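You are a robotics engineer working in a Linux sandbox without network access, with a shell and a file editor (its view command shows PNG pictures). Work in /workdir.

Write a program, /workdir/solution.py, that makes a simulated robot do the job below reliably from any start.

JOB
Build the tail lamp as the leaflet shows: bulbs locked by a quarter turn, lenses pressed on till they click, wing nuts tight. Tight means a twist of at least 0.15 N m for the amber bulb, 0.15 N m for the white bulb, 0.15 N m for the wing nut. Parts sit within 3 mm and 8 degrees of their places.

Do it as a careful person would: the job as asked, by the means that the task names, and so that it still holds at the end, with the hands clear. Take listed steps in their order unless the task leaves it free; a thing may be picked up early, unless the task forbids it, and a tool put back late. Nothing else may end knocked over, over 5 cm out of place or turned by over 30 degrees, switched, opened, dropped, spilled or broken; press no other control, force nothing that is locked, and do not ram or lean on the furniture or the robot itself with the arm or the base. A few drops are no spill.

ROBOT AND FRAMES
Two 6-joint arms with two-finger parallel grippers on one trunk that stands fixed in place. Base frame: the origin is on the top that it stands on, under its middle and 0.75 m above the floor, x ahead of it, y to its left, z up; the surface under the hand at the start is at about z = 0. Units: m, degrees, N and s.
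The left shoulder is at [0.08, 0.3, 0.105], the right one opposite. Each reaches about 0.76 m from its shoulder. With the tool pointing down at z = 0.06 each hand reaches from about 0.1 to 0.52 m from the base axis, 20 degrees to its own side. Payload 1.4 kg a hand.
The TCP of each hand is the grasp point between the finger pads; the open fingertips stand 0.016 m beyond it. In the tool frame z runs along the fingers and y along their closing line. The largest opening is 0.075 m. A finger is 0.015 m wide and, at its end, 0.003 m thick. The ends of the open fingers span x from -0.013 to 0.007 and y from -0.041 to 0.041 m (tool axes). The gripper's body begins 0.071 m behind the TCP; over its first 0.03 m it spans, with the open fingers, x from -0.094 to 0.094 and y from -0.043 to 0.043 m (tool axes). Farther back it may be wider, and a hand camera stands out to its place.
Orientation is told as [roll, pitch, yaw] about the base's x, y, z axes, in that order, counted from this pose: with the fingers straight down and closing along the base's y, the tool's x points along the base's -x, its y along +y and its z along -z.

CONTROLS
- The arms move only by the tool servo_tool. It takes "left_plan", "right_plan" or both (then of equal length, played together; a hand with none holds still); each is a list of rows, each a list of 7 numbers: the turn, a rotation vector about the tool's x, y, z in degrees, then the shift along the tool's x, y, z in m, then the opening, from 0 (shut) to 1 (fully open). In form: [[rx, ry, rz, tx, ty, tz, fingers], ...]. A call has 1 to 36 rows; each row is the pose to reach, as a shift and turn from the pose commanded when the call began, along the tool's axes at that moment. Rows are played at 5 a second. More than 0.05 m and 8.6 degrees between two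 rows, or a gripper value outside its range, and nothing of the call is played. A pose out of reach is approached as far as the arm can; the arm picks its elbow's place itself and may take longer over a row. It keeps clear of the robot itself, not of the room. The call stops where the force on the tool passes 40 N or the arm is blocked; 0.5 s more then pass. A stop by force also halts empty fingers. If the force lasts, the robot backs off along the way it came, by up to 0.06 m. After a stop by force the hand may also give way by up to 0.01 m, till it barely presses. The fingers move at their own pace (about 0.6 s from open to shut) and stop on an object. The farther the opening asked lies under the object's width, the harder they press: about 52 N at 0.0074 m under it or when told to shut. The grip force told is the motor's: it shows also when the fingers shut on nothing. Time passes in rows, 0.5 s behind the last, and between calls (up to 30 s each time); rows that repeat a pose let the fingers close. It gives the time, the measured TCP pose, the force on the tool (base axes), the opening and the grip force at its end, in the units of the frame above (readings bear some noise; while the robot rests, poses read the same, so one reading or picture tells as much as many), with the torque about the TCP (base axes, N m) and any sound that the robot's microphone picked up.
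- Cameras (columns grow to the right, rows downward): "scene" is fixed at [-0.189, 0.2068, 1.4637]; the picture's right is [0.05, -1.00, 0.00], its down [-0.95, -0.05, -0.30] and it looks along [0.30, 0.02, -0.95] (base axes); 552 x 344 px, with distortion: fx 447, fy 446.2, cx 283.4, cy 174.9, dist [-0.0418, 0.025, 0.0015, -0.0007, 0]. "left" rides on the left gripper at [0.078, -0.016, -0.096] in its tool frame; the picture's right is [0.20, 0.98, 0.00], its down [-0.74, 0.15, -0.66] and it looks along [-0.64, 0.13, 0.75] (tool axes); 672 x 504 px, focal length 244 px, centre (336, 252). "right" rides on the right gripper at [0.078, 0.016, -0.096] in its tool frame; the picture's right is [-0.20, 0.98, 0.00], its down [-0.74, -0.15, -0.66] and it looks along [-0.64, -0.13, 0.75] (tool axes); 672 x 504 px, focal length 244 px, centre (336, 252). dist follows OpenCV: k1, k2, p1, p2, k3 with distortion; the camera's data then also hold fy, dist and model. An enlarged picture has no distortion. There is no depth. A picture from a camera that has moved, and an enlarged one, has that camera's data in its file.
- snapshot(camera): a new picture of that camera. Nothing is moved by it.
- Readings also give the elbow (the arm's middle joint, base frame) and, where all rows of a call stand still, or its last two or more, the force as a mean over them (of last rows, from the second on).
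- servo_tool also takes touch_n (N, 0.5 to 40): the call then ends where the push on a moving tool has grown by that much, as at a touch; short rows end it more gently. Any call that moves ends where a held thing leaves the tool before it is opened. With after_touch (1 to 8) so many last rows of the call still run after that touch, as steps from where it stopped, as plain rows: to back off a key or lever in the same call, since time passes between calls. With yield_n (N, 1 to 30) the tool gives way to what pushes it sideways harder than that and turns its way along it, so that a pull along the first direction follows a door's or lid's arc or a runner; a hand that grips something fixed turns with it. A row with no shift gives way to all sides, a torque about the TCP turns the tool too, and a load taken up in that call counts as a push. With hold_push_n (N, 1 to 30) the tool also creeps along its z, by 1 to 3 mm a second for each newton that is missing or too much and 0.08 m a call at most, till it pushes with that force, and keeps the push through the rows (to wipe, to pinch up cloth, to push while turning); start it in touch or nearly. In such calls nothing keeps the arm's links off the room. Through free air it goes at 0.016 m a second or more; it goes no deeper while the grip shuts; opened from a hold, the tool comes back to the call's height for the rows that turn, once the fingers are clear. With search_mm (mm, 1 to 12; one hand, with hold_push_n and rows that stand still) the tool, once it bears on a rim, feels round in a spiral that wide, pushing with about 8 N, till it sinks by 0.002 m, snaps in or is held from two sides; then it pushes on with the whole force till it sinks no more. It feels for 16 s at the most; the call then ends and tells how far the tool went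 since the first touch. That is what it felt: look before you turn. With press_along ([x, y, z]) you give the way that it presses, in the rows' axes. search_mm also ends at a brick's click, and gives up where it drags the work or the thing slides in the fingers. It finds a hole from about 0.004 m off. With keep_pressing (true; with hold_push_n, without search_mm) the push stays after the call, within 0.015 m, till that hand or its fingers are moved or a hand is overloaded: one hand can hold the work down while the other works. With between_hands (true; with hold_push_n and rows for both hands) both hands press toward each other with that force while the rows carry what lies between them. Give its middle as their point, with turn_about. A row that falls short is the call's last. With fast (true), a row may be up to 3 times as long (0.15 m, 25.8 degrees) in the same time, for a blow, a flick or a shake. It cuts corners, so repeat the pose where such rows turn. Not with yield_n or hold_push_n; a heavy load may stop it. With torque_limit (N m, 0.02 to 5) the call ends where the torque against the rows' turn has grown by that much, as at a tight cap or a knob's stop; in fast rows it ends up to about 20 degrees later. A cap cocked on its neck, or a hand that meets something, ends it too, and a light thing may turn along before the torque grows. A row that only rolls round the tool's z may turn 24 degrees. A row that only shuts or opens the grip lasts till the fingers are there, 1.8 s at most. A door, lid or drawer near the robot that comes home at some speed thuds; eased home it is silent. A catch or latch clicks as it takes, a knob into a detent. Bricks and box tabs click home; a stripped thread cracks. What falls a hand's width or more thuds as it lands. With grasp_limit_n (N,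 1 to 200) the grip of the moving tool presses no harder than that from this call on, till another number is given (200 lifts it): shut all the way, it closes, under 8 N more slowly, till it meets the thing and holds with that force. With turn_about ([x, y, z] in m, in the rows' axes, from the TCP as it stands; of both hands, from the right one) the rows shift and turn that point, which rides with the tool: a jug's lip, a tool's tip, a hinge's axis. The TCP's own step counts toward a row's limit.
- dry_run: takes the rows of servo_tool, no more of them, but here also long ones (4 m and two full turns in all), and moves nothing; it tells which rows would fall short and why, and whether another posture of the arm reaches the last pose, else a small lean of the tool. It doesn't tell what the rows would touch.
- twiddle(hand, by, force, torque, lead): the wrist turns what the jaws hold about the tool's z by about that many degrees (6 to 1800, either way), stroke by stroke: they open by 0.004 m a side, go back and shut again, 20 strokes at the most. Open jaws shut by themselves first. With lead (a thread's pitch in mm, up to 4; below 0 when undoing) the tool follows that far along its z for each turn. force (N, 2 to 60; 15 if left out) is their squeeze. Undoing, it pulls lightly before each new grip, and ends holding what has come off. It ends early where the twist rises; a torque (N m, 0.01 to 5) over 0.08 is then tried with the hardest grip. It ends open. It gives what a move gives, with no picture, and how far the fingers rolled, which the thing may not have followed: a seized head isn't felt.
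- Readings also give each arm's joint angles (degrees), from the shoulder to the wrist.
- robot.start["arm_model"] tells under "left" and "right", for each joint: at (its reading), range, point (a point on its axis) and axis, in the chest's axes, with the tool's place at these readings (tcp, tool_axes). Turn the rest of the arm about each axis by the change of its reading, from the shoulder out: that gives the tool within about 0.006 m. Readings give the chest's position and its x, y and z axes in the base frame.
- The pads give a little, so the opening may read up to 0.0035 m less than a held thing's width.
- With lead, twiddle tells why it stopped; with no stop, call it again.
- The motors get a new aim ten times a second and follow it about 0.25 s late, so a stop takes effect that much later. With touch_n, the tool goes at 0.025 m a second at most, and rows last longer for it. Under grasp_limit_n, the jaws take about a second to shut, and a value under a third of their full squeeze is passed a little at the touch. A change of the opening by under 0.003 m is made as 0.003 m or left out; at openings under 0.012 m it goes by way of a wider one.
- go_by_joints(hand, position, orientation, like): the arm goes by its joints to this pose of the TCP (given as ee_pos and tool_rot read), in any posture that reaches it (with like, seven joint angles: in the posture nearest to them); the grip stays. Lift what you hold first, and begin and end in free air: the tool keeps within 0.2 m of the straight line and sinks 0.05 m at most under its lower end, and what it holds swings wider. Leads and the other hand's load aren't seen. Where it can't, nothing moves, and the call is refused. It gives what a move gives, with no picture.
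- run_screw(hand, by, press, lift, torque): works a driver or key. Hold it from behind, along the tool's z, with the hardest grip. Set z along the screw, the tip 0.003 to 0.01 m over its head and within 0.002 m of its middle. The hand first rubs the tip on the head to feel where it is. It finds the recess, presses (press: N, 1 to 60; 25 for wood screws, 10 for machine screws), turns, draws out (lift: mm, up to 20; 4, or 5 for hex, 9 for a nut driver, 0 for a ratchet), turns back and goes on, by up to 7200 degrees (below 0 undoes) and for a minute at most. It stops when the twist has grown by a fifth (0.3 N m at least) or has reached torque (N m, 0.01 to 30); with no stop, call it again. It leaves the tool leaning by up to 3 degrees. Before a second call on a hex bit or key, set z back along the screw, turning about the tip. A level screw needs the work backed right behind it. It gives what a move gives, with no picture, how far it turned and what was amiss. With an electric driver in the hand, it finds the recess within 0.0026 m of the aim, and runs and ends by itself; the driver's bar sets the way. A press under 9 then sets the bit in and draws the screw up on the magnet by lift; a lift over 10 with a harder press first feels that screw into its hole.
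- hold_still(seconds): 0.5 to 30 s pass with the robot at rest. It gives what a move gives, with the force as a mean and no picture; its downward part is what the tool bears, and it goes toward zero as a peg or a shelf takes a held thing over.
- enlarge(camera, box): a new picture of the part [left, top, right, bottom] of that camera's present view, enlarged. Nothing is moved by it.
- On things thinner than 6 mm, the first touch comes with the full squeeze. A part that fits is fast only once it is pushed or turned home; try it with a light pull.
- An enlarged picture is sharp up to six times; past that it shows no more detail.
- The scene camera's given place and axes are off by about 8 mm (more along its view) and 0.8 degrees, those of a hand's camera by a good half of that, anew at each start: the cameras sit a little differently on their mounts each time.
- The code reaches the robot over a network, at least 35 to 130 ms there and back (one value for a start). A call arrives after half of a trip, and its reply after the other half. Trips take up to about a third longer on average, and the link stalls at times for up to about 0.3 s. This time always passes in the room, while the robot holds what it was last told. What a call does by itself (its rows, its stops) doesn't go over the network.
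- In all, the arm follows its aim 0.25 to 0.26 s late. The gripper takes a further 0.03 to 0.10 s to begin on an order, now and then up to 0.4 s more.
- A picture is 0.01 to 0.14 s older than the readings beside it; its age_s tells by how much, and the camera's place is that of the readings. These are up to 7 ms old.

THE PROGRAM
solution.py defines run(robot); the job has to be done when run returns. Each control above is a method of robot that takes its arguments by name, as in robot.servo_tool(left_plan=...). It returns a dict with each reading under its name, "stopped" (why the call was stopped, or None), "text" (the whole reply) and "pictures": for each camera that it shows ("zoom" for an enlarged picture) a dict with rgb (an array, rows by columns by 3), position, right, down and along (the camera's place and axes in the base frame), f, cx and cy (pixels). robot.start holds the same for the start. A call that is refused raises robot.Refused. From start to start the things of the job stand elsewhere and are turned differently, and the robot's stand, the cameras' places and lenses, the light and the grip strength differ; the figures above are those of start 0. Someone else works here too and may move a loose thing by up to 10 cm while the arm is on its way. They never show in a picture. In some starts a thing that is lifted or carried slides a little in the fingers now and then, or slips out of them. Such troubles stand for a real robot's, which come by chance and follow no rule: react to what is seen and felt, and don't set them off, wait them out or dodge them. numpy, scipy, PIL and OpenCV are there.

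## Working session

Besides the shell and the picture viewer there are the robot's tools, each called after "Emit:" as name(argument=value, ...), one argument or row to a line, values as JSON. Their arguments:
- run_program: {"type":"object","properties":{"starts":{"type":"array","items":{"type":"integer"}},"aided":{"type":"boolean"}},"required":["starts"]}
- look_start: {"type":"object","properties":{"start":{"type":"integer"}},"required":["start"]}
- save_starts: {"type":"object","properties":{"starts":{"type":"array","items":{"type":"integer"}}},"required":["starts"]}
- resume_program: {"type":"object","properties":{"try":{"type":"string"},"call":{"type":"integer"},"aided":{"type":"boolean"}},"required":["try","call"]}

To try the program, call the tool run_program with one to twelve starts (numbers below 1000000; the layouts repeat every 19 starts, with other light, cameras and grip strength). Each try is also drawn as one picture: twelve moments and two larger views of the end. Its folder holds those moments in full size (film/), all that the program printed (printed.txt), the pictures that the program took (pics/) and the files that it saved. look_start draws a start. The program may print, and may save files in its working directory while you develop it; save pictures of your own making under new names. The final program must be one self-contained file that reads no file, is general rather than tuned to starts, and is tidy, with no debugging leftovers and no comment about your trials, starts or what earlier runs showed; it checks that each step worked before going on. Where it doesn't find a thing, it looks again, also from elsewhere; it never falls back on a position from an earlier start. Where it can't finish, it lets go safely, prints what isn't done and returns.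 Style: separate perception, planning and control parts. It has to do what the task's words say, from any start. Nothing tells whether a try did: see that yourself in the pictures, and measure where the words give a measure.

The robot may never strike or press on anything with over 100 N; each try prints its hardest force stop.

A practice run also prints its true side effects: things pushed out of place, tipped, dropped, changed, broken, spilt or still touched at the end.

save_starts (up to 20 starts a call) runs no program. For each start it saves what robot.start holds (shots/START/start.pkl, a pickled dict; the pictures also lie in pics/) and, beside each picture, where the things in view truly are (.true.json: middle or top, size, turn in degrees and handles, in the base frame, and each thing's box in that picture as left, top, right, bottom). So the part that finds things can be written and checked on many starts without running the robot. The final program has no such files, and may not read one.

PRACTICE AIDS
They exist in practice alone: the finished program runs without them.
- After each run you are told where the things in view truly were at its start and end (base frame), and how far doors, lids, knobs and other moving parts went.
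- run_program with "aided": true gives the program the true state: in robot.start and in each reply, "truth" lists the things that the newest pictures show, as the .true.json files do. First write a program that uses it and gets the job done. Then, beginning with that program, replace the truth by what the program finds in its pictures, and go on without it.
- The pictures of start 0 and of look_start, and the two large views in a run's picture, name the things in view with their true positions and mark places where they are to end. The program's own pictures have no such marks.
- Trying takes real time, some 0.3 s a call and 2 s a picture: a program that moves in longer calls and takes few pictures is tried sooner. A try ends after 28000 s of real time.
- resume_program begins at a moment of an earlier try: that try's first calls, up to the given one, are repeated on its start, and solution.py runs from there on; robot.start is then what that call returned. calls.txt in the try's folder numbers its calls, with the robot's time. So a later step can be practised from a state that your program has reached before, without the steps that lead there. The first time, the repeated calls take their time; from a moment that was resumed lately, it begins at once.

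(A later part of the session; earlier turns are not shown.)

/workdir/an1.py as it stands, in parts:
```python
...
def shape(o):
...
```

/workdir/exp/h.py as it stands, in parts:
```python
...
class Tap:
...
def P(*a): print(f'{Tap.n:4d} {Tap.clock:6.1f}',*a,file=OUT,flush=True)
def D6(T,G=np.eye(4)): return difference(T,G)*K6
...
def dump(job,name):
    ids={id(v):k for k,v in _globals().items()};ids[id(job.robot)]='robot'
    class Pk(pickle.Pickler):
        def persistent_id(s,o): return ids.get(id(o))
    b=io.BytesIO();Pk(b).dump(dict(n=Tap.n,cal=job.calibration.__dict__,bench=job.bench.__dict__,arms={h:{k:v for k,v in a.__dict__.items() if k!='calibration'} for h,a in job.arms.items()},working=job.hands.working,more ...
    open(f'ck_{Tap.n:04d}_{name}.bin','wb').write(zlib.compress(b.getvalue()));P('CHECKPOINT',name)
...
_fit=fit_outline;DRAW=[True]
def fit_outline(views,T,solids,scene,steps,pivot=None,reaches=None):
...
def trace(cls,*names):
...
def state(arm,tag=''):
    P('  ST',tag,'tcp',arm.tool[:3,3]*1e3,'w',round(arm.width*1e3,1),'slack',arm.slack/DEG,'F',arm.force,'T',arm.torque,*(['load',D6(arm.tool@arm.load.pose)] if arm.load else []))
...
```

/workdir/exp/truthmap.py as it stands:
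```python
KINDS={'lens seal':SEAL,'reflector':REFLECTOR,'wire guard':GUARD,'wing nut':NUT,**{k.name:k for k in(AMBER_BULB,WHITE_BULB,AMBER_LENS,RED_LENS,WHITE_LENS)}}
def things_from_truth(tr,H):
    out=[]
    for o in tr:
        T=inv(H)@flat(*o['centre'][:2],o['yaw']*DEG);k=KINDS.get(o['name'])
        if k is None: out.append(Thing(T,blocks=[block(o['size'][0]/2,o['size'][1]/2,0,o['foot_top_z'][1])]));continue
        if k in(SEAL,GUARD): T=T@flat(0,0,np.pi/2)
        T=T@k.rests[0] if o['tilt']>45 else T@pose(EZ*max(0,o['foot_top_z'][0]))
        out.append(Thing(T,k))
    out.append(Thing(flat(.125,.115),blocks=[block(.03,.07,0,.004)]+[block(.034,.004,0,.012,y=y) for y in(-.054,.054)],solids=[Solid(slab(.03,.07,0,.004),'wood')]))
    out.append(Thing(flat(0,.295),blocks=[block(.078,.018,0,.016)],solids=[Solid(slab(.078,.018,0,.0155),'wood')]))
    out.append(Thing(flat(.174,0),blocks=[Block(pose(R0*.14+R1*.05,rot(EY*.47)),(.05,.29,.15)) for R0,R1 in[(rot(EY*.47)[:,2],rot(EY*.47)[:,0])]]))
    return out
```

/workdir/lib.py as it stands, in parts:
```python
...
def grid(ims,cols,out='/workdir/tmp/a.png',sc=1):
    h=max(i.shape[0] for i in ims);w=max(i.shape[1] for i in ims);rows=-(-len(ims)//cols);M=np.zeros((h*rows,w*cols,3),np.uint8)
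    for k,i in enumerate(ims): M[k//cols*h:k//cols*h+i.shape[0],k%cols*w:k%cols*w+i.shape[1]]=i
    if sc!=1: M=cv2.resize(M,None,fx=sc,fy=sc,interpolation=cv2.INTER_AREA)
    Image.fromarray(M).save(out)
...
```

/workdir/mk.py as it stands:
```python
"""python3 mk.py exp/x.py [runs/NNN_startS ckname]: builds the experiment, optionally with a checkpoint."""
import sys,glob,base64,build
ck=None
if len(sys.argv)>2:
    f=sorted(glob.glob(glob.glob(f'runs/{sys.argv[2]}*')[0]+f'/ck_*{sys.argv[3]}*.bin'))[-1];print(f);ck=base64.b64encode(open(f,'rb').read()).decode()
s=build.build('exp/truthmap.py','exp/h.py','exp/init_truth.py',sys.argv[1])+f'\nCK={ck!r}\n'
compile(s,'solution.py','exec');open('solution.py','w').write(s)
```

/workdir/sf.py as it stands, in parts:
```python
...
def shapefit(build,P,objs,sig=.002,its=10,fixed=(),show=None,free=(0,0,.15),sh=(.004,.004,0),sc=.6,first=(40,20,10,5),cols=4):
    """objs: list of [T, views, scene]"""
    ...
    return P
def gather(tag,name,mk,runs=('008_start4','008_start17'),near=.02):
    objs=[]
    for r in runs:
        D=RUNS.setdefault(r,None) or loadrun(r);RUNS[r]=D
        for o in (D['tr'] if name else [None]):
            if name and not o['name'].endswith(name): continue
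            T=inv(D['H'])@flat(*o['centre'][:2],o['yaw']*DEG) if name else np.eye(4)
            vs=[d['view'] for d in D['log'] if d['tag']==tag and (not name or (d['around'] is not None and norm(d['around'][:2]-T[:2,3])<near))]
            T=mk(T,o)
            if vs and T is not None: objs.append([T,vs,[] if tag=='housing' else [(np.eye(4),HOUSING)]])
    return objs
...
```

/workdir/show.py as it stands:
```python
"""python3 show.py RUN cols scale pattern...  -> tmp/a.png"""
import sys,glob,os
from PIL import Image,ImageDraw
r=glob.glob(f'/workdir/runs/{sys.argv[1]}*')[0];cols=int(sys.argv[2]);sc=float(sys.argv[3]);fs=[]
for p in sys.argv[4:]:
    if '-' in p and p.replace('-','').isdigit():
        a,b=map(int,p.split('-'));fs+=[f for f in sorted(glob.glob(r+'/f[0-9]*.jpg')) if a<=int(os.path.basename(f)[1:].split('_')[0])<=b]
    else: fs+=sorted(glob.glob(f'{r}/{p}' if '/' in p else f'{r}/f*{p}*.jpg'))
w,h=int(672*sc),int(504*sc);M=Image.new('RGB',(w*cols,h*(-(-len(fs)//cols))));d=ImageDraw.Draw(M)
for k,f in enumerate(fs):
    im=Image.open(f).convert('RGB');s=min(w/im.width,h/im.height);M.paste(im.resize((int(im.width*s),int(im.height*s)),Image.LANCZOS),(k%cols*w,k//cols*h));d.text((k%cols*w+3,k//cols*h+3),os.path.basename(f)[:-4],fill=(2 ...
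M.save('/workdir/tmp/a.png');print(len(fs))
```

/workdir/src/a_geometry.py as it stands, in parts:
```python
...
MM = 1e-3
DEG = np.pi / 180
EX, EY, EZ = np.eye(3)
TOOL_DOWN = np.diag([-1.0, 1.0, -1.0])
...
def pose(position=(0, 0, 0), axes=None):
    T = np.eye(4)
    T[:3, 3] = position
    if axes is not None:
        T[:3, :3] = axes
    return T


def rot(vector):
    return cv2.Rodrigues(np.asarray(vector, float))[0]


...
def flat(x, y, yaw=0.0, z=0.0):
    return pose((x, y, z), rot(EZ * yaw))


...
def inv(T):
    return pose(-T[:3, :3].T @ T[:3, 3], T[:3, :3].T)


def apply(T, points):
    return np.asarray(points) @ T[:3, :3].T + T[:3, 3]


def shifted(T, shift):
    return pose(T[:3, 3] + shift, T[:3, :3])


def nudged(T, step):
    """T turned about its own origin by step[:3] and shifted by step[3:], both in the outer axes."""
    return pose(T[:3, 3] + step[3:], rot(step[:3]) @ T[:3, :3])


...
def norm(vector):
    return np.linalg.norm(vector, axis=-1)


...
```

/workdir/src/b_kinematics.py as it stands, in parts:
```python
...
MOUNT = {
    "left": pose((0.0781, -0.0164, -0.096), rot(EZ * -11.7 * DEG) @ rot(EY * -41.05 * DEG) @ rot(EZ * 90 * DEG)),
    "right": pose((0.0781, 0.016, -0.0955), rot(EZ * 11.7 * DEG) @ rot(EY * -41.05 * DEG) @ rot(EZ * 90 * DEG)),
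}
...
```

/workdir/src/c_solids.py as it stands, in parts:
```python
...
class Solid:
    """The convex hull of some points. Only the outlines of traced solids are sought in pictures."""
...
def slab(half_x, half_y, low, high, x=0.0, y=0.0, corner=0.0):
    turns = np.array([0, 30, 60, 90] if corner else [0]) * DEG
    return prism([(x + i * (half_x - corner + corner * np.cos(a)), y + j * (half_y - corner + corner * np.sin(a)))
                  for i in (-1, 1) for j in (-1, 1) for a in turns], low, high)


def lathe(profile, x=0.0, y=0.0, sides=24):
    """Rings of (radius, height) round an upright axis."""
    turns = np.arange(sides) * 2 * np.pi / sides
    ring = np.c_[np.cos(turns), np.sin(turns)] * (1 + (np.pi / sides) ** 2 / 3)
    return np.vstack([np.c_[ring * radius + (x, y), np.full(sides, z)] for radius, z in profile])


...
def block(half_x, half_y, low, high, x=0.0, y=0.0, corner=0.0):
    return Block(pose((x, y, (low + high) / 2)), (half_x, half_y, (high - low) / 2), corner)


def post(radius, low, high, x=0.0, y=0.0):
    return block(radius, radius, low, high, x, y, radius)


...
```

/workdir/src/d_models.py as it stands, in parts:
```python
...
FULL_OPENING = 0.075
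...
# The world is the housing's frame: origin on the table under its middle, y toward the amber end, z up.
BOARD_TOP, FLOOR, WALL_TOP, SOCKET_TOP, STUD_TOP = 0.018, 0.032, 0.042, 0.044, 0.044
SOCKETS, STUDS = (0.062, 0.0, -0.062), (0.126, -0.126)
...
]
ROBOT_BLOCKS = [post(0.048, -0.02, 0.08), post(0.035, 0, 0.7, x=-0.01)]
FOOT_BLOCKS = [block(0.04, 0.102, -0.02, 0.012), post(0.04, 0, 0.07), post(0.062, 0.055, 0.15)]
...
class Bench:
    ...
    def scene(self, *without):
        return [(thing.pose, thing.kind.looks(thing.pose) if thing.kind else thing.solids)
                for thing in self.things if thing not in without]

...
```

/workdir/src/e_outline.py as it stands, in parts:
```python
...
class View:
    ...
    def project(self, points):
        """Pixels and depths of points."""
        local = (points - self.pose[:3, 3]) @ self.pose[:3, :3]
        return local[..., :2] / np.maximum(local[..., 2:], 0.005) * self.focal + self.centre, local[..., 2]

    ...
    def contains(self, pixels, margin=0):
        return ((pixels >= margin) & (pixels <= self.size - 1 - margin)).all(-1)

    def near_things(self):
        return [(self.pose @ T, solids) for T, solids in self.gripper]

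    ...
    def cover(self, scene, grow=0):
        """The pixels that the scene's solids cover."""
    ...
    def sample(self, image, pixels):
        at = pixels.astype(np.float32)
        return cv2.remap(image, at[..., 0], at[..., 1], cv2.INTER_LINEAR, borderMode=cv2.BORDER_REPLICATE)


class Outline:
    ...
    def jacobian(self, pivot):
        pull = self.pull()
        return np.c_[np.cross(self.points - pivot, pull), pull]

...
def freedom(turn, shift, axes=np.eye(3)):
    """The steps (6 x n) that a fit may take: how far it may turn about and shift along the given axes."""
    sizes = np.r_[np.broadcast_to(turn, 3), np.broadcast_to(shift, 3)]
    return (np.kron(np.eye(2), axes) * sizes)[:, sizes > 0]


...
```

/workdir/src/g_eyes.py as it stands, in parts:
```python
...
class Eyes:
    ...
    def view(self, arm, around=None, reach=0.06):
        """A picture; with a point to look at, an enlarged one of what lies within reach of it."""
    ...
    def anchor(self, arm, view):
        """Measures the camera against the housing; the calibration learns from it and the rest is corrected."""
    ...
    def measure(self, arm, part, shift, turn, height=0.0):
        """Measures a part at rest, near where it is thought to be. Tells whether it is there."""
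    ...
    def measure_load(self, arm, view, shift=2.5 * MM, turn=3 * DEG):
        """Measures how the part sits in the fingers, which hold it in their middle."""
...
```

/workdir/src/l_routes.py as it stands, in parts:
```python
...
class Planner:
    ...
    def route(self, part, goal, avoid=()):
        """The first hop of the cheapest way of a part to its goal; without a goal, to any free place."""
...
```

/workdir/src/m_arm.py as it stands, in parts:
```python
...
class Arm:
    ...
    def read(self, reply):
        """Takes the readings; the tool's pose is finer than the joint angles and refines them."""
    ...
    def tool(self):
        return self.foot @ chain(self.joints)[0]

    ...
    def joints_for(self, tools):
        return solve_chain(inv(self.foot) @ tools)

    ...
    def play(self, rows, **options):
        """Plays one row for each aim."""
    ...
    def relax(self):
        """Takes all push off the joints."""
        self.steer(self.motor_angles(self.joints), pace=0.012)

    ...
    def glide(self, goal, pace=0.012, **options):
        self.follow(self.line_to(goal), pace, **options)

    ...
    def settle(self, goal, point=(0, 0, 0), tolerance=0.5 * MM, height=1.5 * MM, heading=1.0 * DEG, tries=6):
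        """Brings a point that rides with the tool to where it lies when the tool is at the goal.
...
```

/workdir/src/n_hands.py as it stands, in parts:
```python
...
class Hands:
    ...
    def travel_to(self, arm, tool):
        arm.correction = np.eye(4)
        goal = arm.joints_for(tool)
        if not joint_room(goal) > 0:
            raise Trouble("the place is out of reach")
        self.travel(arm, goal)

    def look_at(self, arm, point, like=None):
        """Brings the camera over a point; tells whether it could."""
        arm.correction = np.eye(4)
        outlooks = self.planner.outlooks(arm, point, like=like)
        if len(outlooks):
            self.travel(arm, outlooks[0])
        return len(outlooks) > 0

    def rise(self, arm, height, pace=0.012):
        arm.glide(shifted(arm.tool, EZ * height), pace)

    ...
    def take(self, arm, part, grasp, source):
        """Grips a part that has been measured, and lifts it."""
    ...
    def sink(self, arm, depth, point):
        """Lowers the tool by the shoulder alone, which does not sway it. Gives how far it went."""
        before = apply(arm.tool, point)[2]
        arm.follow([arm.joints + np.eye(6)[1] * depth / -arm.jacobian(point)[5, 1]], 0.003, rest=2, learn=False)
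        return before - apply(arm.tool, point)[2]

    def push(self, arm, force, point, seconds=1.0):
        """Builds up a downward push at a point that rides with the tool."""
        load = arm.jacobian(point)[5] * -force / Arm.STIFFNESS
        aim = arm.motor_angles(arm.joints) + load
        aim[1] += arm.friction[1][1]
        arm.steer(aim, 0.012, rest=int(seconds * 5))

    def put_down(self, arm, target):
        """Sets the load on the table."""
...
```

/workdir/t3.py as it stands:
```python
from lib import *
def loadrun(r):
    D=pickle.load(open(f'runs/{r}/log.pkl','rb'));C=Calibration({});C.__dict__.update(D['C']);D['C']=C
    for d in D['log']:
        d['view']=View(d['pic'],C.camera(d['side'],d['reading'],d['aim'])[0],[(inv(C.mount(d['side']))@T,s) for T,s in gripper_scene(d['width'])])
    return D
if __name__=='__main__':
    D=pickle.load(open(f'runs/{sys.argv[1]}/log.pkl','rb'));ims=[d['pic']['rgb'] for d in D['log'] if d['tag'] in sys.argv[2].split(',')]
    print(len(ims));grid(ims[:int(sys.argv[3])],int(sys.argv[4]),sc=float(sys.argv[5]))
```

View /workdir/tmp/a.png

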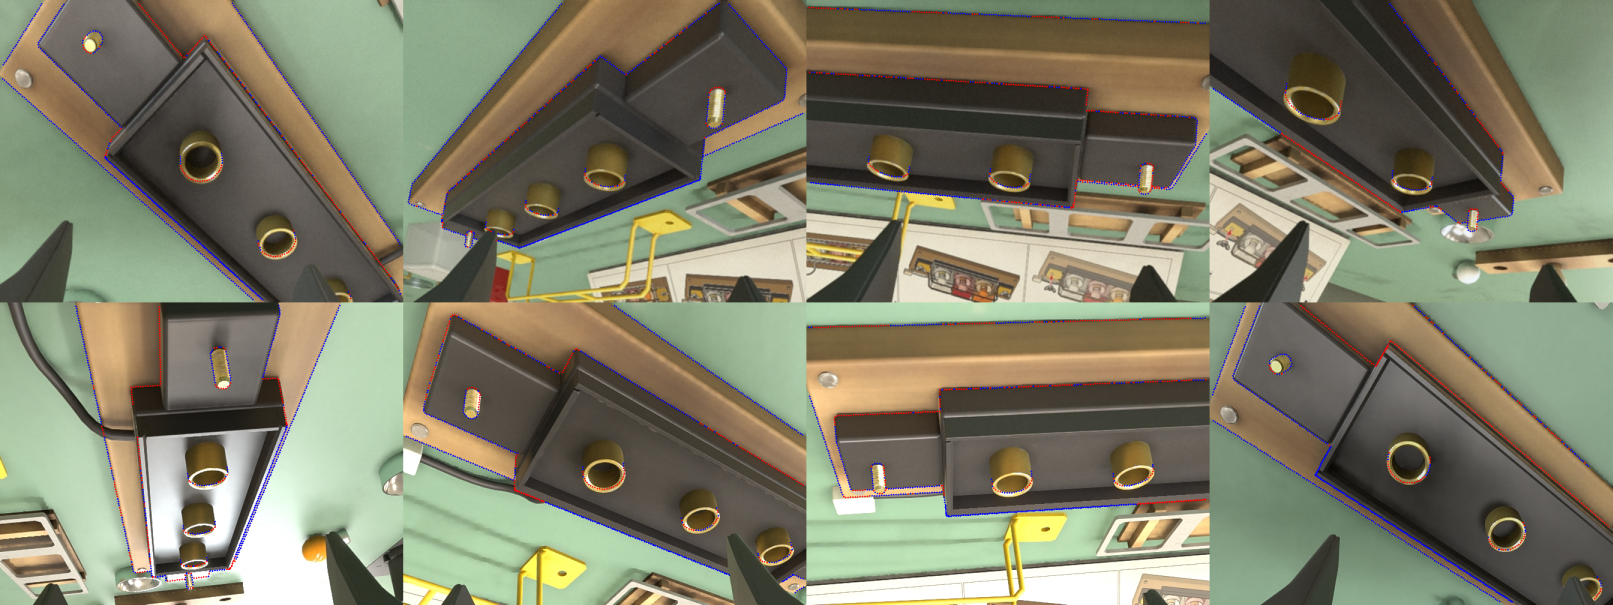

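```bash
cd /workdir && cat > t7.py <<'E'
from t3 import *
def bev(hx,hy,lo,hi,b,x=0,y=0):
    return np.vstack([slab(hx,hy-b,lo+b,hi-b,x,y),slab(hx-b,hy,lo+b,hi-b,x,y),slab(hx-b,hy-b,lo,hi,x,y)])
M=[Solid(bev(.04771,.1498,0,.0184,.0011),'wood'),Solid(bev(.01964,.14185,.0184,.0322,.001),'dark'),Solid(slab(.033,.095,.018,.032),'unknown',False),
 *(Solid(slab(.002,.095,.03,.042,x=x),'unknown',False) for x in(-.031,.031)),*(Solid(slab(.033,.002,.03,.042,y=y),'unknown',False) for y in(-.093,.093)),
 Solid(slab(.029,.091,.03,.0321),'dark',False),*(Solid(lathe([(.00985,.032),(.00985,.044)],y=y),'brass') for y in SOCKETS),*(Solid(lathe([(.0028,.032),(.0028,.0443),(.002,.0453)],y=y,sides=12),'brass') for y in STUDS)]
V=[]
for r in('008_start4','008_start17'):
    D=loadrun(r);L=[d for d in D['log'] if d['tag']=='housing']
    for k in range(0,len(L),2):
        w,z=L[k]['view'],L[k+1]['view']
        f=fit_outline([w,z],np.eye(4),M,[],freedom(.3*DEG,1.5*MM),w.pose[:3,3]);z.pose=inv(f.pose)@z.pose;V.append(z)
def tomo(P,along):
    acc=np.zeros(P.shape[:2]);cnt=np.zeros(P.shape[:2])+1e-6
    for v in V:
        im=np.zeros(P.shape[:2]+(3,));n=np.zeros(P.shape[:2]);g=np.log(v.rgb+12);mask=(~v.cover(v.near_things(),10)).astype(np.float32)
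        for a in along:
            px=v.project(P+a)[0];ok=v.contains(px,3)*v.sample(mask,px)
            if ok.min()>.9: im+=v.sample(g,px);n+=1
        if n.max()<4: continue
        im/=n[...,None];gy,gx=np.gradient(im,axis=(0,1));m=np.sqrt((gx**2+gy**2).sum(-1));acc+=np.minimum(m/.012,1)**1.5;cnt+=1
    return acc/cnt
def panel(u0,u1,z0,z1,mk,along):
    u,z=np.meshgrid(np.arange(u0,u1,.05),np.arange(z1,z0,-.05));t=tomo(mk(u,z)*MM,along);im=cv2.applyColorMap((t/t.max()*255).astype(np.uint8),cv2.COLORMAP_INFERNO)[...,::-1].copy()
    for a in range(int(u0),int(u1)+1):
        for b in range(int(z0),int(z1)+1): cv2.circle(im,(int((a-u0)*20),int((z1-b)*20)),1,(0,255,0),-1)
        if a%2==0: cv2.putText(im,str(abs(a)),(int((a-u0)*20)-8,12),0,.4,(255,255,255))
    for b in range(int(z0),int(z1)+1,2): cv2.putText(im,str(b),(0,int((z1-b)*20)+4),0,.4,(255,255,255))
    return im
ay=[EY*y for y in np.arange(-.08,.081,.004)];ax=[EX*x for x in np.r_[np.arange(-.027,-.02,.001),np.arange(.021,.028,.001)]]
grid([panel(24,38,14,48,lambda u,z:np.stack([u,0*u,z],-1),ay),panel(24,38,14,48,lambda u,z:np.stack([-u,0*u,z],-1),ay),panel(86,100,14,48,lambda u,z:np.stack([0*u,u,z],-1),ax),panel(86,100,14,48,lambda u,z:np.stack([0*u,-u,z],-1),ax)],4,sc=1.4)
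E
time python3 t7.py
```

```text
real	0m39.151s
user	0m40.696s
sys	0m2.875s
```

View /workdir/tmp/a.png

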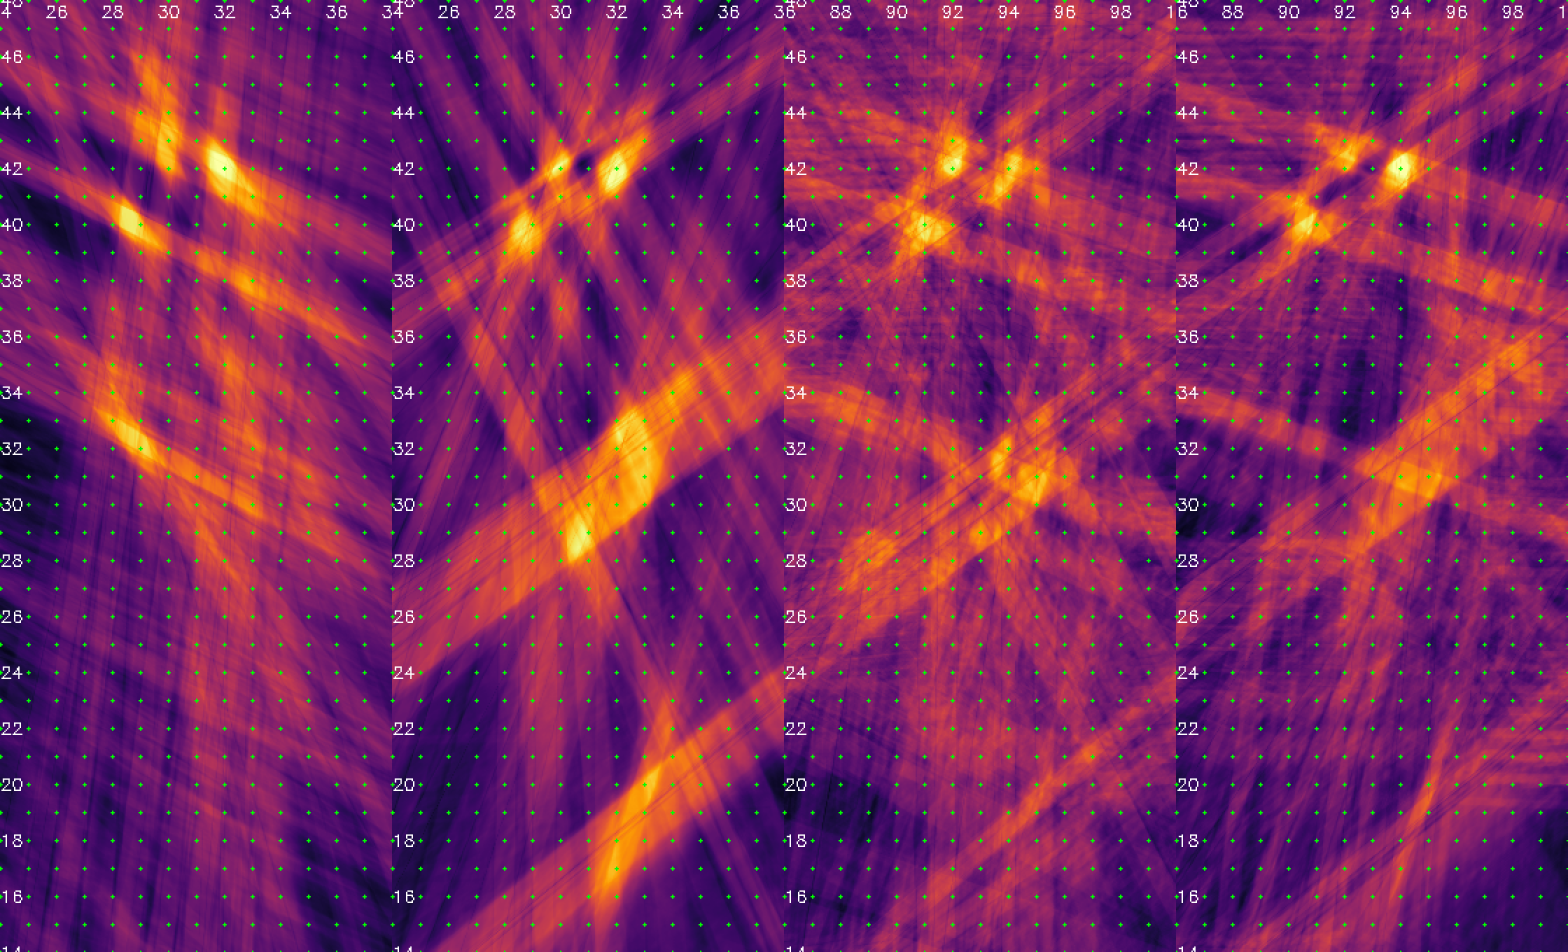

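```bash
cd /workdir && cat > sf3.py <<'E'
from sf import *
def bev(hx,hy,lo,hi,b,x=0,y=0):
    return np.vstack([slab(hx,hy-b,lo+b,hi-b,x,y),slab(hx-b,hy,lo+b,hi-b,x,y),slab(hx-b,hy-b,lo,hi,x,y)])
def housing(p,S):
    cut=lambda o:[(o-.0035,.031),(o-.0035,.040),(o-.002,p['tz']),(o,p['tz']),(o,.031)]
    return [S(bev(p['bx'],p['by'],0,p['bz'],p['bb']),'wood'),S(bev(p['ex'],p['ey'],p['bz'],p['ez'],p['eb']),'dark'),S(bev(p['lx'],p['ly'],p['bz'],p['fl'],p['lb']),'dark'),
     *(S([(k*a,y,z) for a,z in cut(p['tx']) for y in(-p['ty'],p['ty'])],'dark') for k in(-1,1)),*(S([(x,k*a,z) for a,z in cut(p['ty']) for x in(-p['tx'],p['tx'])],'dark') for k in(-1,1)),
     *(S(lathe([(p['sr'],p['sl']),(p['sr'],p['sz'])],y=k*p['sp']),'brass') for k in(-1,0,1)),*(S(lathe([(p['dr'],p['ez']),(p['dr'],p['dz']-.001),(p['dr']-.001,p['dz'])],y=k*p['dy'],sides=12),'brass') for k in(-1,1))]
P=shapefit(housing,dict(bx=47.7,by=149.8,bz=18,bb=1.1,ex=19.6,ey=141.8,ez=32,eb=1,lx=33,ly=95,fl=32,lb=1,tx=32,ty=94,tz=42,sr=9.9,sl=32,sz=44,sp=62,dr=2.85,dz=45.3,dy=126),gather('housing',None,lambda T,o:T),fixed=('sp','fl','sl','bz','ez'),show=slice(1,32,4),free=(.003,.003,.003),sh=(.002,.002,.001),first=None,its=8,sig=.0003)
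E
time python3 sf3.py
cat > t8.py <<'E'
exec(open('t7.py').read().split("def tomo")[0])
exec("def tomo"+open('t7.py').read().split("def tomo")[1].split("ay=")[0].replace("for a in along:","for a in along:").replace("P+a","a(P)"))
def spin(ys): return [(lambda P,t=t,y=y:P@rot(EZ*t).T+EY*y) for t in np.arange(0,6.28,.3) for y in ys]
ims=[]
u,z=np.meshgrid(np.arange(0,14,.05),np.arange(50,28,-.05))
for ys in(SOCKETS,STUDS):
    acc=np.zeros(u.shape);cnt=np.zeros(u.shape)+1e-6
    for v in V:
        g=cv2.GaussianBlur(np.log(v.rgb+12),(0,0),.5);m=np.sqrt((cv2.Sobel(g,5,1,0)**2+cv2.Sobel(g,5,0,1)**2).sum(-1))/8;mask=(~v.cover(v.near_things(),10)).astype(np.float32)
        for y in ys:
            if norm(v.pose[:3,3]-(0,y,.04))/v.focal>.0003: continue
            for t in np.arange(0,6.28,.2):
                px=v.project(np.stack([u*np.cos(t)*MM,u*np.sin(t)*MM+y,z*MM],-1))[0];ok=v.contains(px,3)*v.sample(mask,px);acc+=ok*np.minimum(v.sample(m,px)/.15,1);cnt+=ok
    t=acc/cnt;im=cv2.applyColorMap((t/t.max()*255).astype(np.uint8),cv2.COLORMAP_INFERNO)[...,::-1].copy()
    for a in range(15):
        for b in range(28,51): cv2.circle(im,(a*20,(50-b)*20),1,(0,255,0),-1)
        if a%2==0: cv2.putText(im,str(a),(a*20-5,12),0,.4,(255,255,255))
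    for b in range(28,51,2): cv2.putText(im,str(b),(260,(50-b)*20+4),0,.4,(255,255,255))
    ims.append(im)
grid(ims,2,'tmp/b.png',sc=1.5)
E
python3 t8.py
```

```text
bx=47.71(0.03) by=149.75(0.06) bb=0.91(0.05) ex=19.68(0.04) ey=141.81(0.05) eb=1.16(0.06) lx=32.66(0.04) ly=94.71(0.06) lb=1.00(0.06) tx=31.95(0.03) ty=93.91(0.06) tz=41.84(0.04) sr=9.88(0.02) sz=43.72(0.04) dr=2.85(0.02) dz=44.96(0.07) dy=126.10(0.05) score [0.66 0.79 0.9 ]
real	0m17.266s
user	0m28.773s
sys	0m2.123s
```

View /workdir/tmp/b.png

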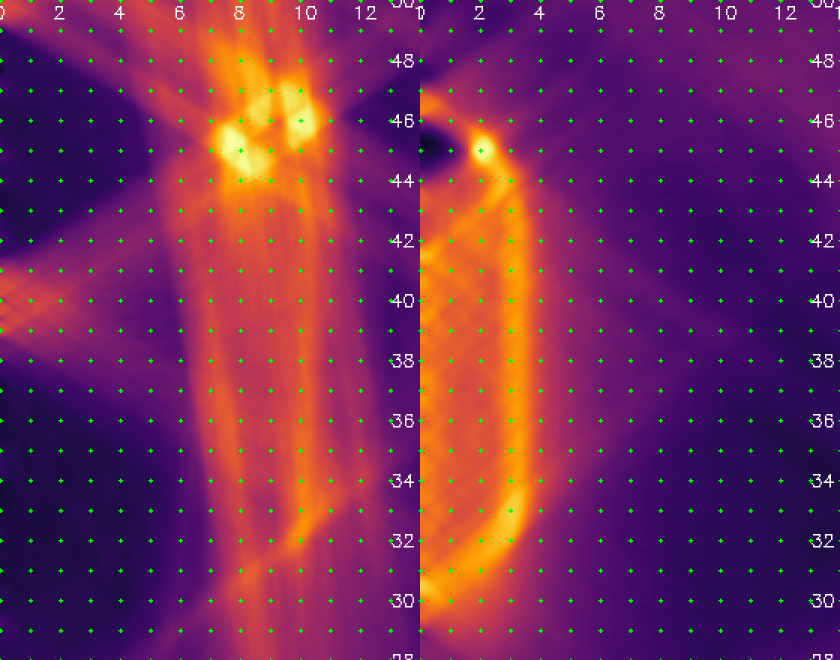

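```bash
cd /workdir && sed -i 's/sz=44,/sz=46,/' sf3.py && python3 sf3.py && python3 - <<'E'
import re
s=open('src/d_models.py').read()
a=s.index('BOARD_TOP, FLOOR');b=s.index('ROBOT_BLOCKS =')
s=s[:a]+'''BOARD_TOP, FLOOR, WALL_TOP, SOCKET_TOP, STUD_TOP = 0.018, 0.032, 0.042, 0.046, 0.045
SOCKETS, STUDS = (0.062, 0.0, -0.062), (0.126, -0.126)
WALL_CUT = [(0.0035, FLOOR - MM), (0.0035, 0.04), (0.002, 0.0419), (0, 0.0419), (0, FLOOR - MM)]
HOUSING = [
    Solid(bevelled(0.0477, 0.1498, 0, BOARD_TOP), "wood"),
    Solid(bevelled(0.0197, 0.1418, BOARD_TOP, FLOOR), "dark"),
    Solid(bevelled(0.0327, 0.0947, BOARD_TOP, FLOOR), "dark"),
    *(Solid([(side * (0.032 - inset), y, z) for inset, z in WALL_CUT for y in (-0.094, 0.094)], "dark")
      for side in (-1, 1)),
    *(Solid([(x, side * (0.094 - inset), z) for inset, z in WALL_CUT for x in (-0.032, 0.032)], "dark")
      for side in (-1, 1)),
    *(Solid(lathe([(0.01, FLOOR), (0.01, SOCKET_TOP)], y=y), "brass") for y in SOCKETS),
    *(Solid(lathe([(0.0029, FLOOR), (0.0029, 0.0437), (0.002, STUD_TOP)], y=y, sides=12), "brass") for y in STUDS),
]
HOUSING_BLOCKS = [
    block(0.048, 0.15, -0.02, BOARD_TOP), block(0.02, 0.142, 0, FLOOR), block(0.033, 0.095, 0, FLOOR),
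    *(block(0.0015, 0.094, 0, WALL_TOP, x=x) for x in (-0.0305, 0.0305)),
    *(block(0.032, 0.0015, 0, WALL_TOP, y=y) for y in (-0.0925, 0.0925)),
    *(post(0.01, 0, SOCKET_TOP, y=y) for y in SOCKETS), *(post(0.003, 0, STUD_TOP, y=y) for y in STUDS),
]
'''+s[b:]
open('src/d_models.py','w').write(s)
s=open('src/c_solids.py').read()
s=s.replace('''def lathe(''','''def bevelled(half_x, half_y, low, high, bevel=MM):
    return np.vstack([slab(half_x, half_y - bevel, low + bevel, high - bevel),
                      slab(half_x - bevel, half_y, low + bevel, high - bevel),
                      slab(half_x - bevel, half_y - bevel, low, high)])


def lathe(''',1)
open('src/c_solids.py','w').write(s)
E
cat > exp/y0.py <<'E'
trace(Hands,'take','close_on','sink','put_down');trace(Arm,'settle')
def sight(job,arm,at,reach=.06):
    v=job.eyes.view(arm,at,reach);job.eyes.anchor(arm,v);job.eyes.measure_load(arm,v);state(arm,'sight')
def line_up(job,arm,goal,mouth,hover,tol=.5*MM,heading=1*DEG,reach=.06,looks=3):
    load=arm.load;H=job.hands;at=apply(goal,load.part.kind.middle)+EZ*mouth/2
    def above(h):
        point=load.pose[:3,3];J=arm.jacobian(point)[:,1]
        return nudged(shifted(goal,EZ*mouth),J/J[5]*h)@inv(load.pose)
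    H.travel_to(arm,shifted(goal@inv(load.pose),EZ*(mouth+hover)));sight(job,arm,at,reach)
    arm.glide(above(.004),.008,rest=2)
    for k in range(looks):
        sight(job,arm,at,reach);n=Tap.n
        arm.settle(above(.003),load.pose[:3,3],tol,heading=heading);state(arm,'settled')
        if Tap.n==n: break
def carry(job,part,goal):
    for k in range(4):
        hop=job.planner.route(part,goal);P('HOP',part.kind.name,hop.arm.side,hop.final,D6(hop.source@hop.grasp.tool,pose(axes=TOOL_DOWN)),D6(hop.target@hop.grasp.tool,pose(axes=TOOL_DOWN)))
        twin=inv(part.pose)@hop.source
        job.hands.look_at(hop.arm,part.middle,hop.arm.joints_for(hop.source@hop.grasp.tool))
        job.eyes.measure(hop.arm,part,3*MM,3*DEG)
        job.hands.take(hop.arm,part,hop.grasp,part.pose@twin);state(hop.arm,'taken')
        if hop.final: return hop.arm,hop.target
        job.hands.put_down(hop.arm,hop.target)
def builtin(arm,rows=5,**kw):
    r=arm.robot.servo_tool(**{arm.side+'_plan':[[0,0,0,0,0,0,arm.opening/FULL_OPENING]]*rows},**kw);arm.read(r);arm.aim,arm.aim_known=arm.reading.copy(),False;return r
E
sed -i "s#'exp/init_truth.py',#'exp/init_truth.py','exp/y0.py',#" mk.py
cat > exp/y2.py <<'E'
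def experiment(job):
    arm=job.arms['left'];goal=flat(0,0,0,FLOOR);pt=arm.load.pose[:3,3]
    for off in((0,0),(.0012,0),(-.0012,.001)):
        P('=== offset',off)
        line_up(job,arm,shifted(goal,(*off,0)),.010,.012,heading=.5*DEG,reach=.11,looks=2)
        job.hands.sink(arm,.006,pt);state(arm,'sunk')
        for f in(3,6,12):
            job.hands.push(arm,f,pt,.4);state(arm,f'push{f}')
            if (arm.tool@arm.load.pose)[2,3]<.037: break
        sight(job,arm,EZ*.04,.11)
        arm.relax();job.hands.rise(arm,.02)
E
python3 mk.py exp/y2.py 009 sealheld
```

```text
bx=47.71(0.03) by=149.75(0.06) bb=0.91(0.05) ex=19.68(0.04) ey=141.81(0.05) eb=1.17(0.06) lx=32.66(0.04) ly=94.72(0.06) lb=1.01(0.06) tx=31.95(0.03) ty=93.90(0.06) tz=41.85(0.04) sr=9.88(0.02) sz=43.83(0.04) dr=2.85(0.02) dz=44.96(0.07) dy=126.10(0.05) score [0.66 0.78 0.9 ]
runs/009_start17/ck_0050_sealheld.bin
```

Emit:
resume_program(
  try="009_start17",
  call=50,
)

```text
start 17: the program ran to its end; ended at 152 s after 53 calls; force stops 0; side effects: tl seal is still touched; picture: runs/012_start17/film.png
truly, at the start (base frame, m): lens seal middle [0.455, 0.095, 0.014], turned -90.0 degrees; reflector middle [0.127, -0.094, 0.007], turned -162.0 degrees; reflector middle [0.479, 0.256, 0.007], turned -113.0 degrees; reflector middle [0.141, -0.012, 0.007], turned 15.0 degrees; wire guard middle [0.435, -0.196, 0.032], turned -86.0 degrees; amber bulb middle [0.243, 0.372, 0.011], turned 152.0 degrees; white bulb middle [0.322, 0.373, 0.011], turned 46.0 degrees; white bulb middle [0.398, 0.233, 0.011], turned -179.0 degrees; amber lens middle [0.305, -0.319, 0.026], turned -134.0 degrees; red lens middle [0.317, -0.466, 0.026], turned -62.0 degrees; white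 lens middle [0.194, -0.177, 0.026], turned -82.0 degrees; wing nut middle [0.254, -0.049, 0.009], turned -77.0 degrees; wing nut middle [0.209, -0.054, 0.007], turned 27.0 degrees; slider block middle [0.42, -0.545, 0.009], turned -90.0 degrees; slider block middle [0.36, -0.545, 0.009], turned -90.0 degrees; cross pin middle [0.281, -0.545, 0.015], turned -90.0 degrees
truly, at the end (base frame, m): lens seal middle [0.328, -0.019, 0.062], turned -90.0 degrees; reflector middle [0.127, -0.094, 0.007], turned -162.0 degrees; reflector middle [0.479, 0.256, 0.007], turned -113.0 degrees; reflector middle [0.141, -0.012, 0.007], turned 15.0 degrees; wire guard middle [0.435, -0.196, 0.032], turned -86.0 degrees; white bulb middle [0.322, 0.373, 0.011], turned 46.0 degrees; white bulb middle [0.398, 0.233, 0.011], turned -179.0 degrees; amber lens middle [0.305, -0.319, 0.026], turned -134.0 degrees; red lens middle [0.317, -0.466, 0.026], turned -62.0 degrees; white lens middle [0.194, -0.177, 0.026], turned -82.0 degrees; wing nut middle [0.254, -0.049, 0.009], turned -77.0 degrees; wing nut middle [0.209, -0.054, 0.007], turned 27.0 degrees; cross pin middle [0.281, -0.545, 0.015], turned -90.0 degrees; tail lamp leaflet middle [0.605, -0.008, 0.133], turned -88.0 degrees; slider block middle [0.36, -0.545, 0.009], turned -90.0 degrees; slider block middle [0.42, -0.545, 0.009], turned -90.0 degrees
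```

```bash
cd /workdir && cut -c1-220 runs/012*/out.txt
```

```text
  50    0.0 === offset (0, 0)
  52   89.8      fit housing 616 0.87 [-0.16 -0.34 -0.06 -0.72  1.28 -1.2 ]
  52   89.8      fit seal 561 0.91 [-0.01 -0.49 -0.18 -0.24 -0.25 -0.3 ]
  52   89.8   ST sight tcp [-2.42 28.95 61.89] w 14.0 slack [-0.24  0.16  1.09 -0.96  0.49 -0.36] F [ 2.1 -1.2  1.9] T [ 0.03  0.12 -0.06] load [ 0.77  0.31 -0.18 -1.08 -2.13 48.  ]
  54   91.8      fit housing 712 0.89 [-0.13  0.05  0.09  0.25  0.23  0.73]
  54   91.8      fit seal 549 0.9 [-0.18  0.14  0.17  0.06 -0.08  0.1 ]
  54   91.8   ST sight tcp [-4.21 30.1  55.61] w 13.7 slack [ 0.76 -1.62  0.74 -0.94 -0.7   0.79] F [ 5.5 -6.8  2.2] T [0.14 0.02 0.05] load [-0.35  0.31 -0.23 -2.91 -1.29 42.33]
  57   95.6    settle True
  57   95.6   ST settled tcp [-1.48 31.15 57.93] w 13.7 slack [ 0.58 -1.69  0.73  0.74 -0.75 -0.45] F [ 3.  -4.3  0.7] T [ 0.01 -0.06  0.  ] load [-0.4  -0.46  0.03  0.15 -0.24 44.69]
  58   95.6      fit housing 624 0.88 [ 0.09 -0.04  0.01  0.33  0.12 -0.23]
  58   95.6      fit seal 547 0.91 [ 0.    0.08  0.05 -0.05 -0.01 -0.1 ]
  58   95.6   ST sight tcp [-1.81 30.92 58.11] w 13.7 slack [ 0.58 -1.69  0.73  0.74 -0.75 -0.45] F [ 3.  -4.3  0.7] T [ 0.01 -0.06  0.  ] load [-0.51 -0.34  0.07 -0.25 -0.51 44.83]
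  59   97.0    settle True
  59   97.0   ST settled tcp [-1.21 31.26 57.57] w 13.7 slack [ 0.52 -1.66  0.56 -0.56  0.83 -0.42] F [ 4.8 -5.4  0.4] T [ 0.01  0.13 -0.08] load [-0.52 -0.46  0.16  0.43 -0.17 44.3 ]
  60  100.0    sink 0.004426967170651379
  60  100.0   ST sunk tcp [-1.01 31.34 53.43] w 13.7 slack [ 0.61  1.45  0.55 -0.42  0.53 -0.3 ] F [-1.5  0.3  2.9] T [ 0.02  0.   -0.09] load [ 0.01 -0.32  0.23  0.63  0.04 39.87]
  61  101.2   ST push3 tcp [-1.61 31.12 52.89] w 13.7 slack [0.09 2.03 0.5  0.26 0.28 0.01] F [-1.2  2.3  4.3] T [-0.13 -0.05 -0.04] load [ 0.08 -0.3   0.09 -0.06 -0.17 39.29]
  62  102.4   ST push6 tcp [-1.93 31.71 47.85] w 13.7 slack [-0.08  2.12  1.19  0.41  0.69  0.09] F [-4.7  3.6  4.6] T [-0.16 -0.05 -0.04] load [ 0.56  0.31  0.13 -0.5   0.53 33.97]
  63  102.4      fit housing 831 0.88 [ 0.15 -0.4  -0.07 -1.11 -0.12 -1.39]
  63  102.4      fit seal 404 0.8 [-0.23 -0.14  0.11  0.11 -0.19  0.42]
  63  102.4   ST sight tcp [-1.41 31.74 48.55] w 13.7 slack [-0.08  2.12  1.19  0.41  0.69  0.09] F [-4.7  3.6  4.6] T [-0.16 -0.05 -0.04] load [ 0.18  0.52  0.31  0.09  0.34 35.17]
  65  105.6 === offset (0.0012, 0)
  67  106.8      fit housing 641 0.85 [ 0.01 -0.03  0.07  0.07  0.29 -0.31]
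  67  106.8      fit seal 578 0.86 [-0.06  0.02 -0.02 -0.12  0.1  -0.1 ]
  67  106.8   ST sight tcp [ 0.88 29.56 70.27] w 13.7 slack [ 0.04  1.37 -0.99 -0.63  0.2   0.69] F [-4.3  5.2  0.4] T [0.04 0.07 0.06] load [-0.46 -0.35 -0.23  2.19 -1.89 57.13]
  69  109.2      fit housing 620 0.86 [ 0.03 -0.05 -0.14 -0.24 -0.11  0.14]
  69  109.2      fit seal 554 0.91 [-0.01  0.07 -0.01  0.02 -0.03 -0.08]
  69  109.2   ST sight tcp [-0.81 31.34 58.62] w 13.7 slack [ 0.18  1.15  1.09 -1.02  0.15 -0.71] F [-0.3 -0.1  2.2] T [ 0.01  0.07 -0.06] load [-0.12 -0.09 -0.26  0.45 -0.06 45.21]
  73  114.4    settle True
  73  114.4   ST settled tcp [ 0.21 31.07 58.03] w 13.7 slack [ 0.05 -1.7   0.52  1.12 -0.68 -0.8 ] F [ 5.9 -5.6  0.1] T [-0.01 -0.11  0.  ] load [-0.61 -0.35 -0.38  1.47 -0.45 44.89]
  74  114.4      fit housing 623 0.83 [-0.11  0.07  0.03  0.27  0.43  0.09]
  74  114.4      fit seal 554 0.9 [-0.    0.01 -0.02 -0.05  0.05 -0.03]
  74  114.4   ST sight tcp [ 0.07 30.77 58.09] w 13.7 slack [ 0.05 -1.7   0.52  1.12 -0.68 -0.8 ] F [ 5.9 -5.6  0.1] T [-0.01 -0.11  0.  ] load [-0.5  -0.41 -0.42  1.28 -0.67 44.86]
  74  114.4    settle True
  74  114.4   ST settled tcp [ 0.07 30.77 58.09] w 13.7 slack [ 0.05 -1.7   0.52  1.12 -0.68 -0.8 ] F [ 5.9 -5.6  0.1] T [-0.01 -0.11  0.  ] load [-0.5  -0.41 -0.42  1.28 -0.67 44.86]
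  75  117.6    sink 0.0041873053173723945
  75  117.6   ST sunk tcp [-2.16 32.04 54.3 ] w 13.7 slack [ 0.13  1.5   0.49  0.67 -0.66 -0.66] F [-0.7  1.5  1.9] T [-0.04 -0.03  0.01] load [ 0.19  0.35 -0.36 -1.09  0.76 40.68]
  76  118.8   ST push3 tcp [-2.02 32.14 53.98] w 13.7 slack [-0.04  2.01  0.57  0.19  0.3   0.14] F [-1.   1.3  3.1] T [-0.12  0.02  0.03] load [ 0.21  0.37 -0.24 -0.89  0.87 40.34]
  77  120.0   ST push6 tcp [-1.69 32.08 52.6 ] w 13.7 slack [-0.04  2.74  1.08  0.52  0.6   0.14] F [-0.9  1.7  5.7] T [-0.1   0.1   0.03] load [ 0.26  0.39 -0.18 -0.54  0.82 38.94]
  78  121.4   ST push12 tcp [-1.37 32.45 47.29] w 14.0 slack [-0.03  3.8   2.3   0.83  1.03  0.33] F [-1.   2.3 11.4] T [-0.1  -0.13  0.1 ] load [ 0.84  0.72 -0.01 -0.2   1.33 33.3 ]
  79  121.4      fit housing 827 0.89 [ 0.37 -0.41  0.06 -0.53  0.05 -2.1 ]
  79  121.4      fit seal 395 0.83 [-0.39  0.11  0.09  0.15 -0.15  0.45]
  79  121.4   ST sight tcp [-1.39 31.79 48.62] w 14.0 slack [-0.03  3.8   2.3   0.83  1.03  0.33] F [-1.   2.3 11.4] T [-0.1  -0.13  0.1 ] load [ 0.09  1.22  0.02 -0.19  0.43 35.28]
  81  125.3 === offset (-0.0012, 0.001)
  83  126.5      fit housing 654 0.86 [-0.08 -0.04 -0.05  0.15  0.26 -0.  ]
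  83  126.5      fit seal 562 0.87 [ 0.01 -0.03 -0.04 -0.19  0.09 -0.03]
  83  126.5   ST sight tcp [-2.18 34.73 64.77] w 13.7 slack [-0.59 -1.91  0.95 -0.79  0.64 -0.51] F [ 7.7 -4.5  1.3] T [-0.01  0.11 -0.04] load [ 0.64  0.28  0.34 -0.77  3.59 51.13]
  85  128.5      fit housing 632 0.87 [-0.03  0.15  0.02 -0.43  0.01  0.57]
  85  128.5      fit seal 547 0.89 [-0.03  0.14 -0.01 -0.03  0.02 -0.03]
  85  128.5   ST sight tcp [-1.48 33.61 56.6 ] w 13.7 slack [-0.48 -1.99  1.13 -1.09 -0.74 -0.34] F [ 7.3 -5.1  0.7] T [ 0.06  0.07 -0.04] load [ 0.12 -0.07  0.28 -0.02  2.37 43.21]
  91  135.9    settle False
  91  135.9   ST settled tcp [-2.55 32.76 57.89] w 13.7 slack [-0.42 -1.86  0.89  0.63 -0.47 -0.41] F [ 5.6 -5.3  0.8] T [-0.03 -0.06 -0.05] load [-0.31 -0.03  0.04 -1.23  1.41 44.74]
  92  135.9      fit housing 620 0.87 [ 0.01 -0.03  0.02  0.37  0.   -0.04]
  92  135.9      fit seal 554 0.9 [-0.   -0.03 -0.02  0.09 -0.   -0.11]
  92  135.9   ST sight tcp [-2.95 32.71 57.89] w 13.7 slack [-0.42 -1.86  0.89  0.63 -0.47 -0.41] F [ 5.6 -5.3  0.8] T [-0.03 -0.06 -0.05] load [-0.32 -0.03  0.   -1.56  1.36 44.63]
  96  140.9    settle True
  96  140.9   ST settled tcp [-2.5  32.26 57.99] w 13.7 slack [-0.39 -1.78  0.8   0.75  0.76 -0.52] F [ 5.7 -5.3 -0.3] T [-0.06 -0.01 -0.02] load [-0.44 -0.23 -0.14 -1.13  0.87 44.8 ]
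  97  143.9    sink 0.0034454314520304744
  97  143.9   ST sunk tcp [-4.08 33.32 54.92] w 13.7 slack [-0.26  1.63  0.75  0.44  0.55 -0.43] F [-0.9  1.6  3.7] T [-0.11 -0.05 -0.07] load [ 0.24  0.19 -0.15 -2.81  2.1  41.35]
  98  145.1   ST push3 tcp [-4.36 32.99 54.81] w 13.7 slack [0.06 2.01 0.61 0.14 0.26 0.09] F [-1.7  2.2  4.2] T [-0.13 -0.09  0.  ] load [ 0.28  0.19 -0.17 -3.11  1.78 41.22]
  99  146.3   ST push6 tcp [-3.76 33.69 54.58] w 13.7 slack [-0.17  2.89  1.1   0.39  0.6   0.05] F [-0.6  0.7  8.9] T [-0.08 -0.11  0.  ] load [ 0.28  0.22 -0.07 -2.46  2.47 40.99]
 100  147.7   ST push12 tcp [-3.34 34.36 53.64] w 13.7 slack [-0.11  4.46  2.27  0.71  1.05  0.15] F [-1.3  1.4 12.9] T [-0.11 -0.28  0.02] load [ 0.46  0.24 -0.02 -2.01  3.19 39.94]
 101  147.7      fit housing 706 0.9 [ 0.35 -0.05  0.02  0.51  0.45 -1.89]
 101  147.7      fit seal 543 0.81 [-0.   -0.12  0.04 -0.06 -0.03  0.08]
 101  147.7   ST sight tcp [-3.88 33.37 55.34] w 13.7 slack [-0.11  4.46  2.27  0.71  1.05  0.15] F [-1.3  1.4 12.9] T [-0.11 -0.28  0.02] load [ 0.12  0.17 -0.   -2.63  2.09 41.91]
 103  151.5 END
```

```bash
cd /workdir && cat > exp/y2.py <<'E'
def experiment(job):
    arm=job.arms['left'];DRAW[0]=False;L=[]
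    job.hands.travel_to(arm,shifted(flat(0,0,0,.075)@inv(arm.load.pose),0*EZ))
    v=job.eyes.view(arm,EZ*.04,.11);job.eyes.anchor(arm,v)
    def rec(j,tag):
        v=job.eyes.view(arm,EZ*.04,.11)
        f=_fit([v],np.eye(4),HOUSING,job.eyes.scene(arm,job.bench.housing),freedom(.4*DEG,1.5*MM),v.pose[:3,3])
        L.append(dict(j=j,tag=tag,aim=arm.aim.copy(),q=arm.reading.copy(),cam=inv(f.pose)@v.pose,info=f.information,J=arm.jacobian(MOUNT['left'][:3,3]),t=Tap.clock))
    for j in(0,1,2,3,4,5):
        arm.relax();arm.play([arm.aim]*3);rec(j,'zero');a0=arm.aim.copy()
        amp=(1.5,2.4,2.4,1.8,1.8,2.1)[j]
        for d in np.r_[np.arange(.3,amp+.01,.3),amp,amp,np.arange(amp-.3,-amp-.01,-.3),-amp,-amp+.6,-amp+1.2]:
            arm.play([a0+np.eye(6)[j]*d*DEG*(-1 if j in(1,2) else 1)]*3);rec(j,d)
    pickle.dump(L,open('L.pkl','wb'))
E
python3 mk.py exp/y2.py 009 sealheld
```

```text
runs/009_start17/ck_0050_sealheld.bin
```

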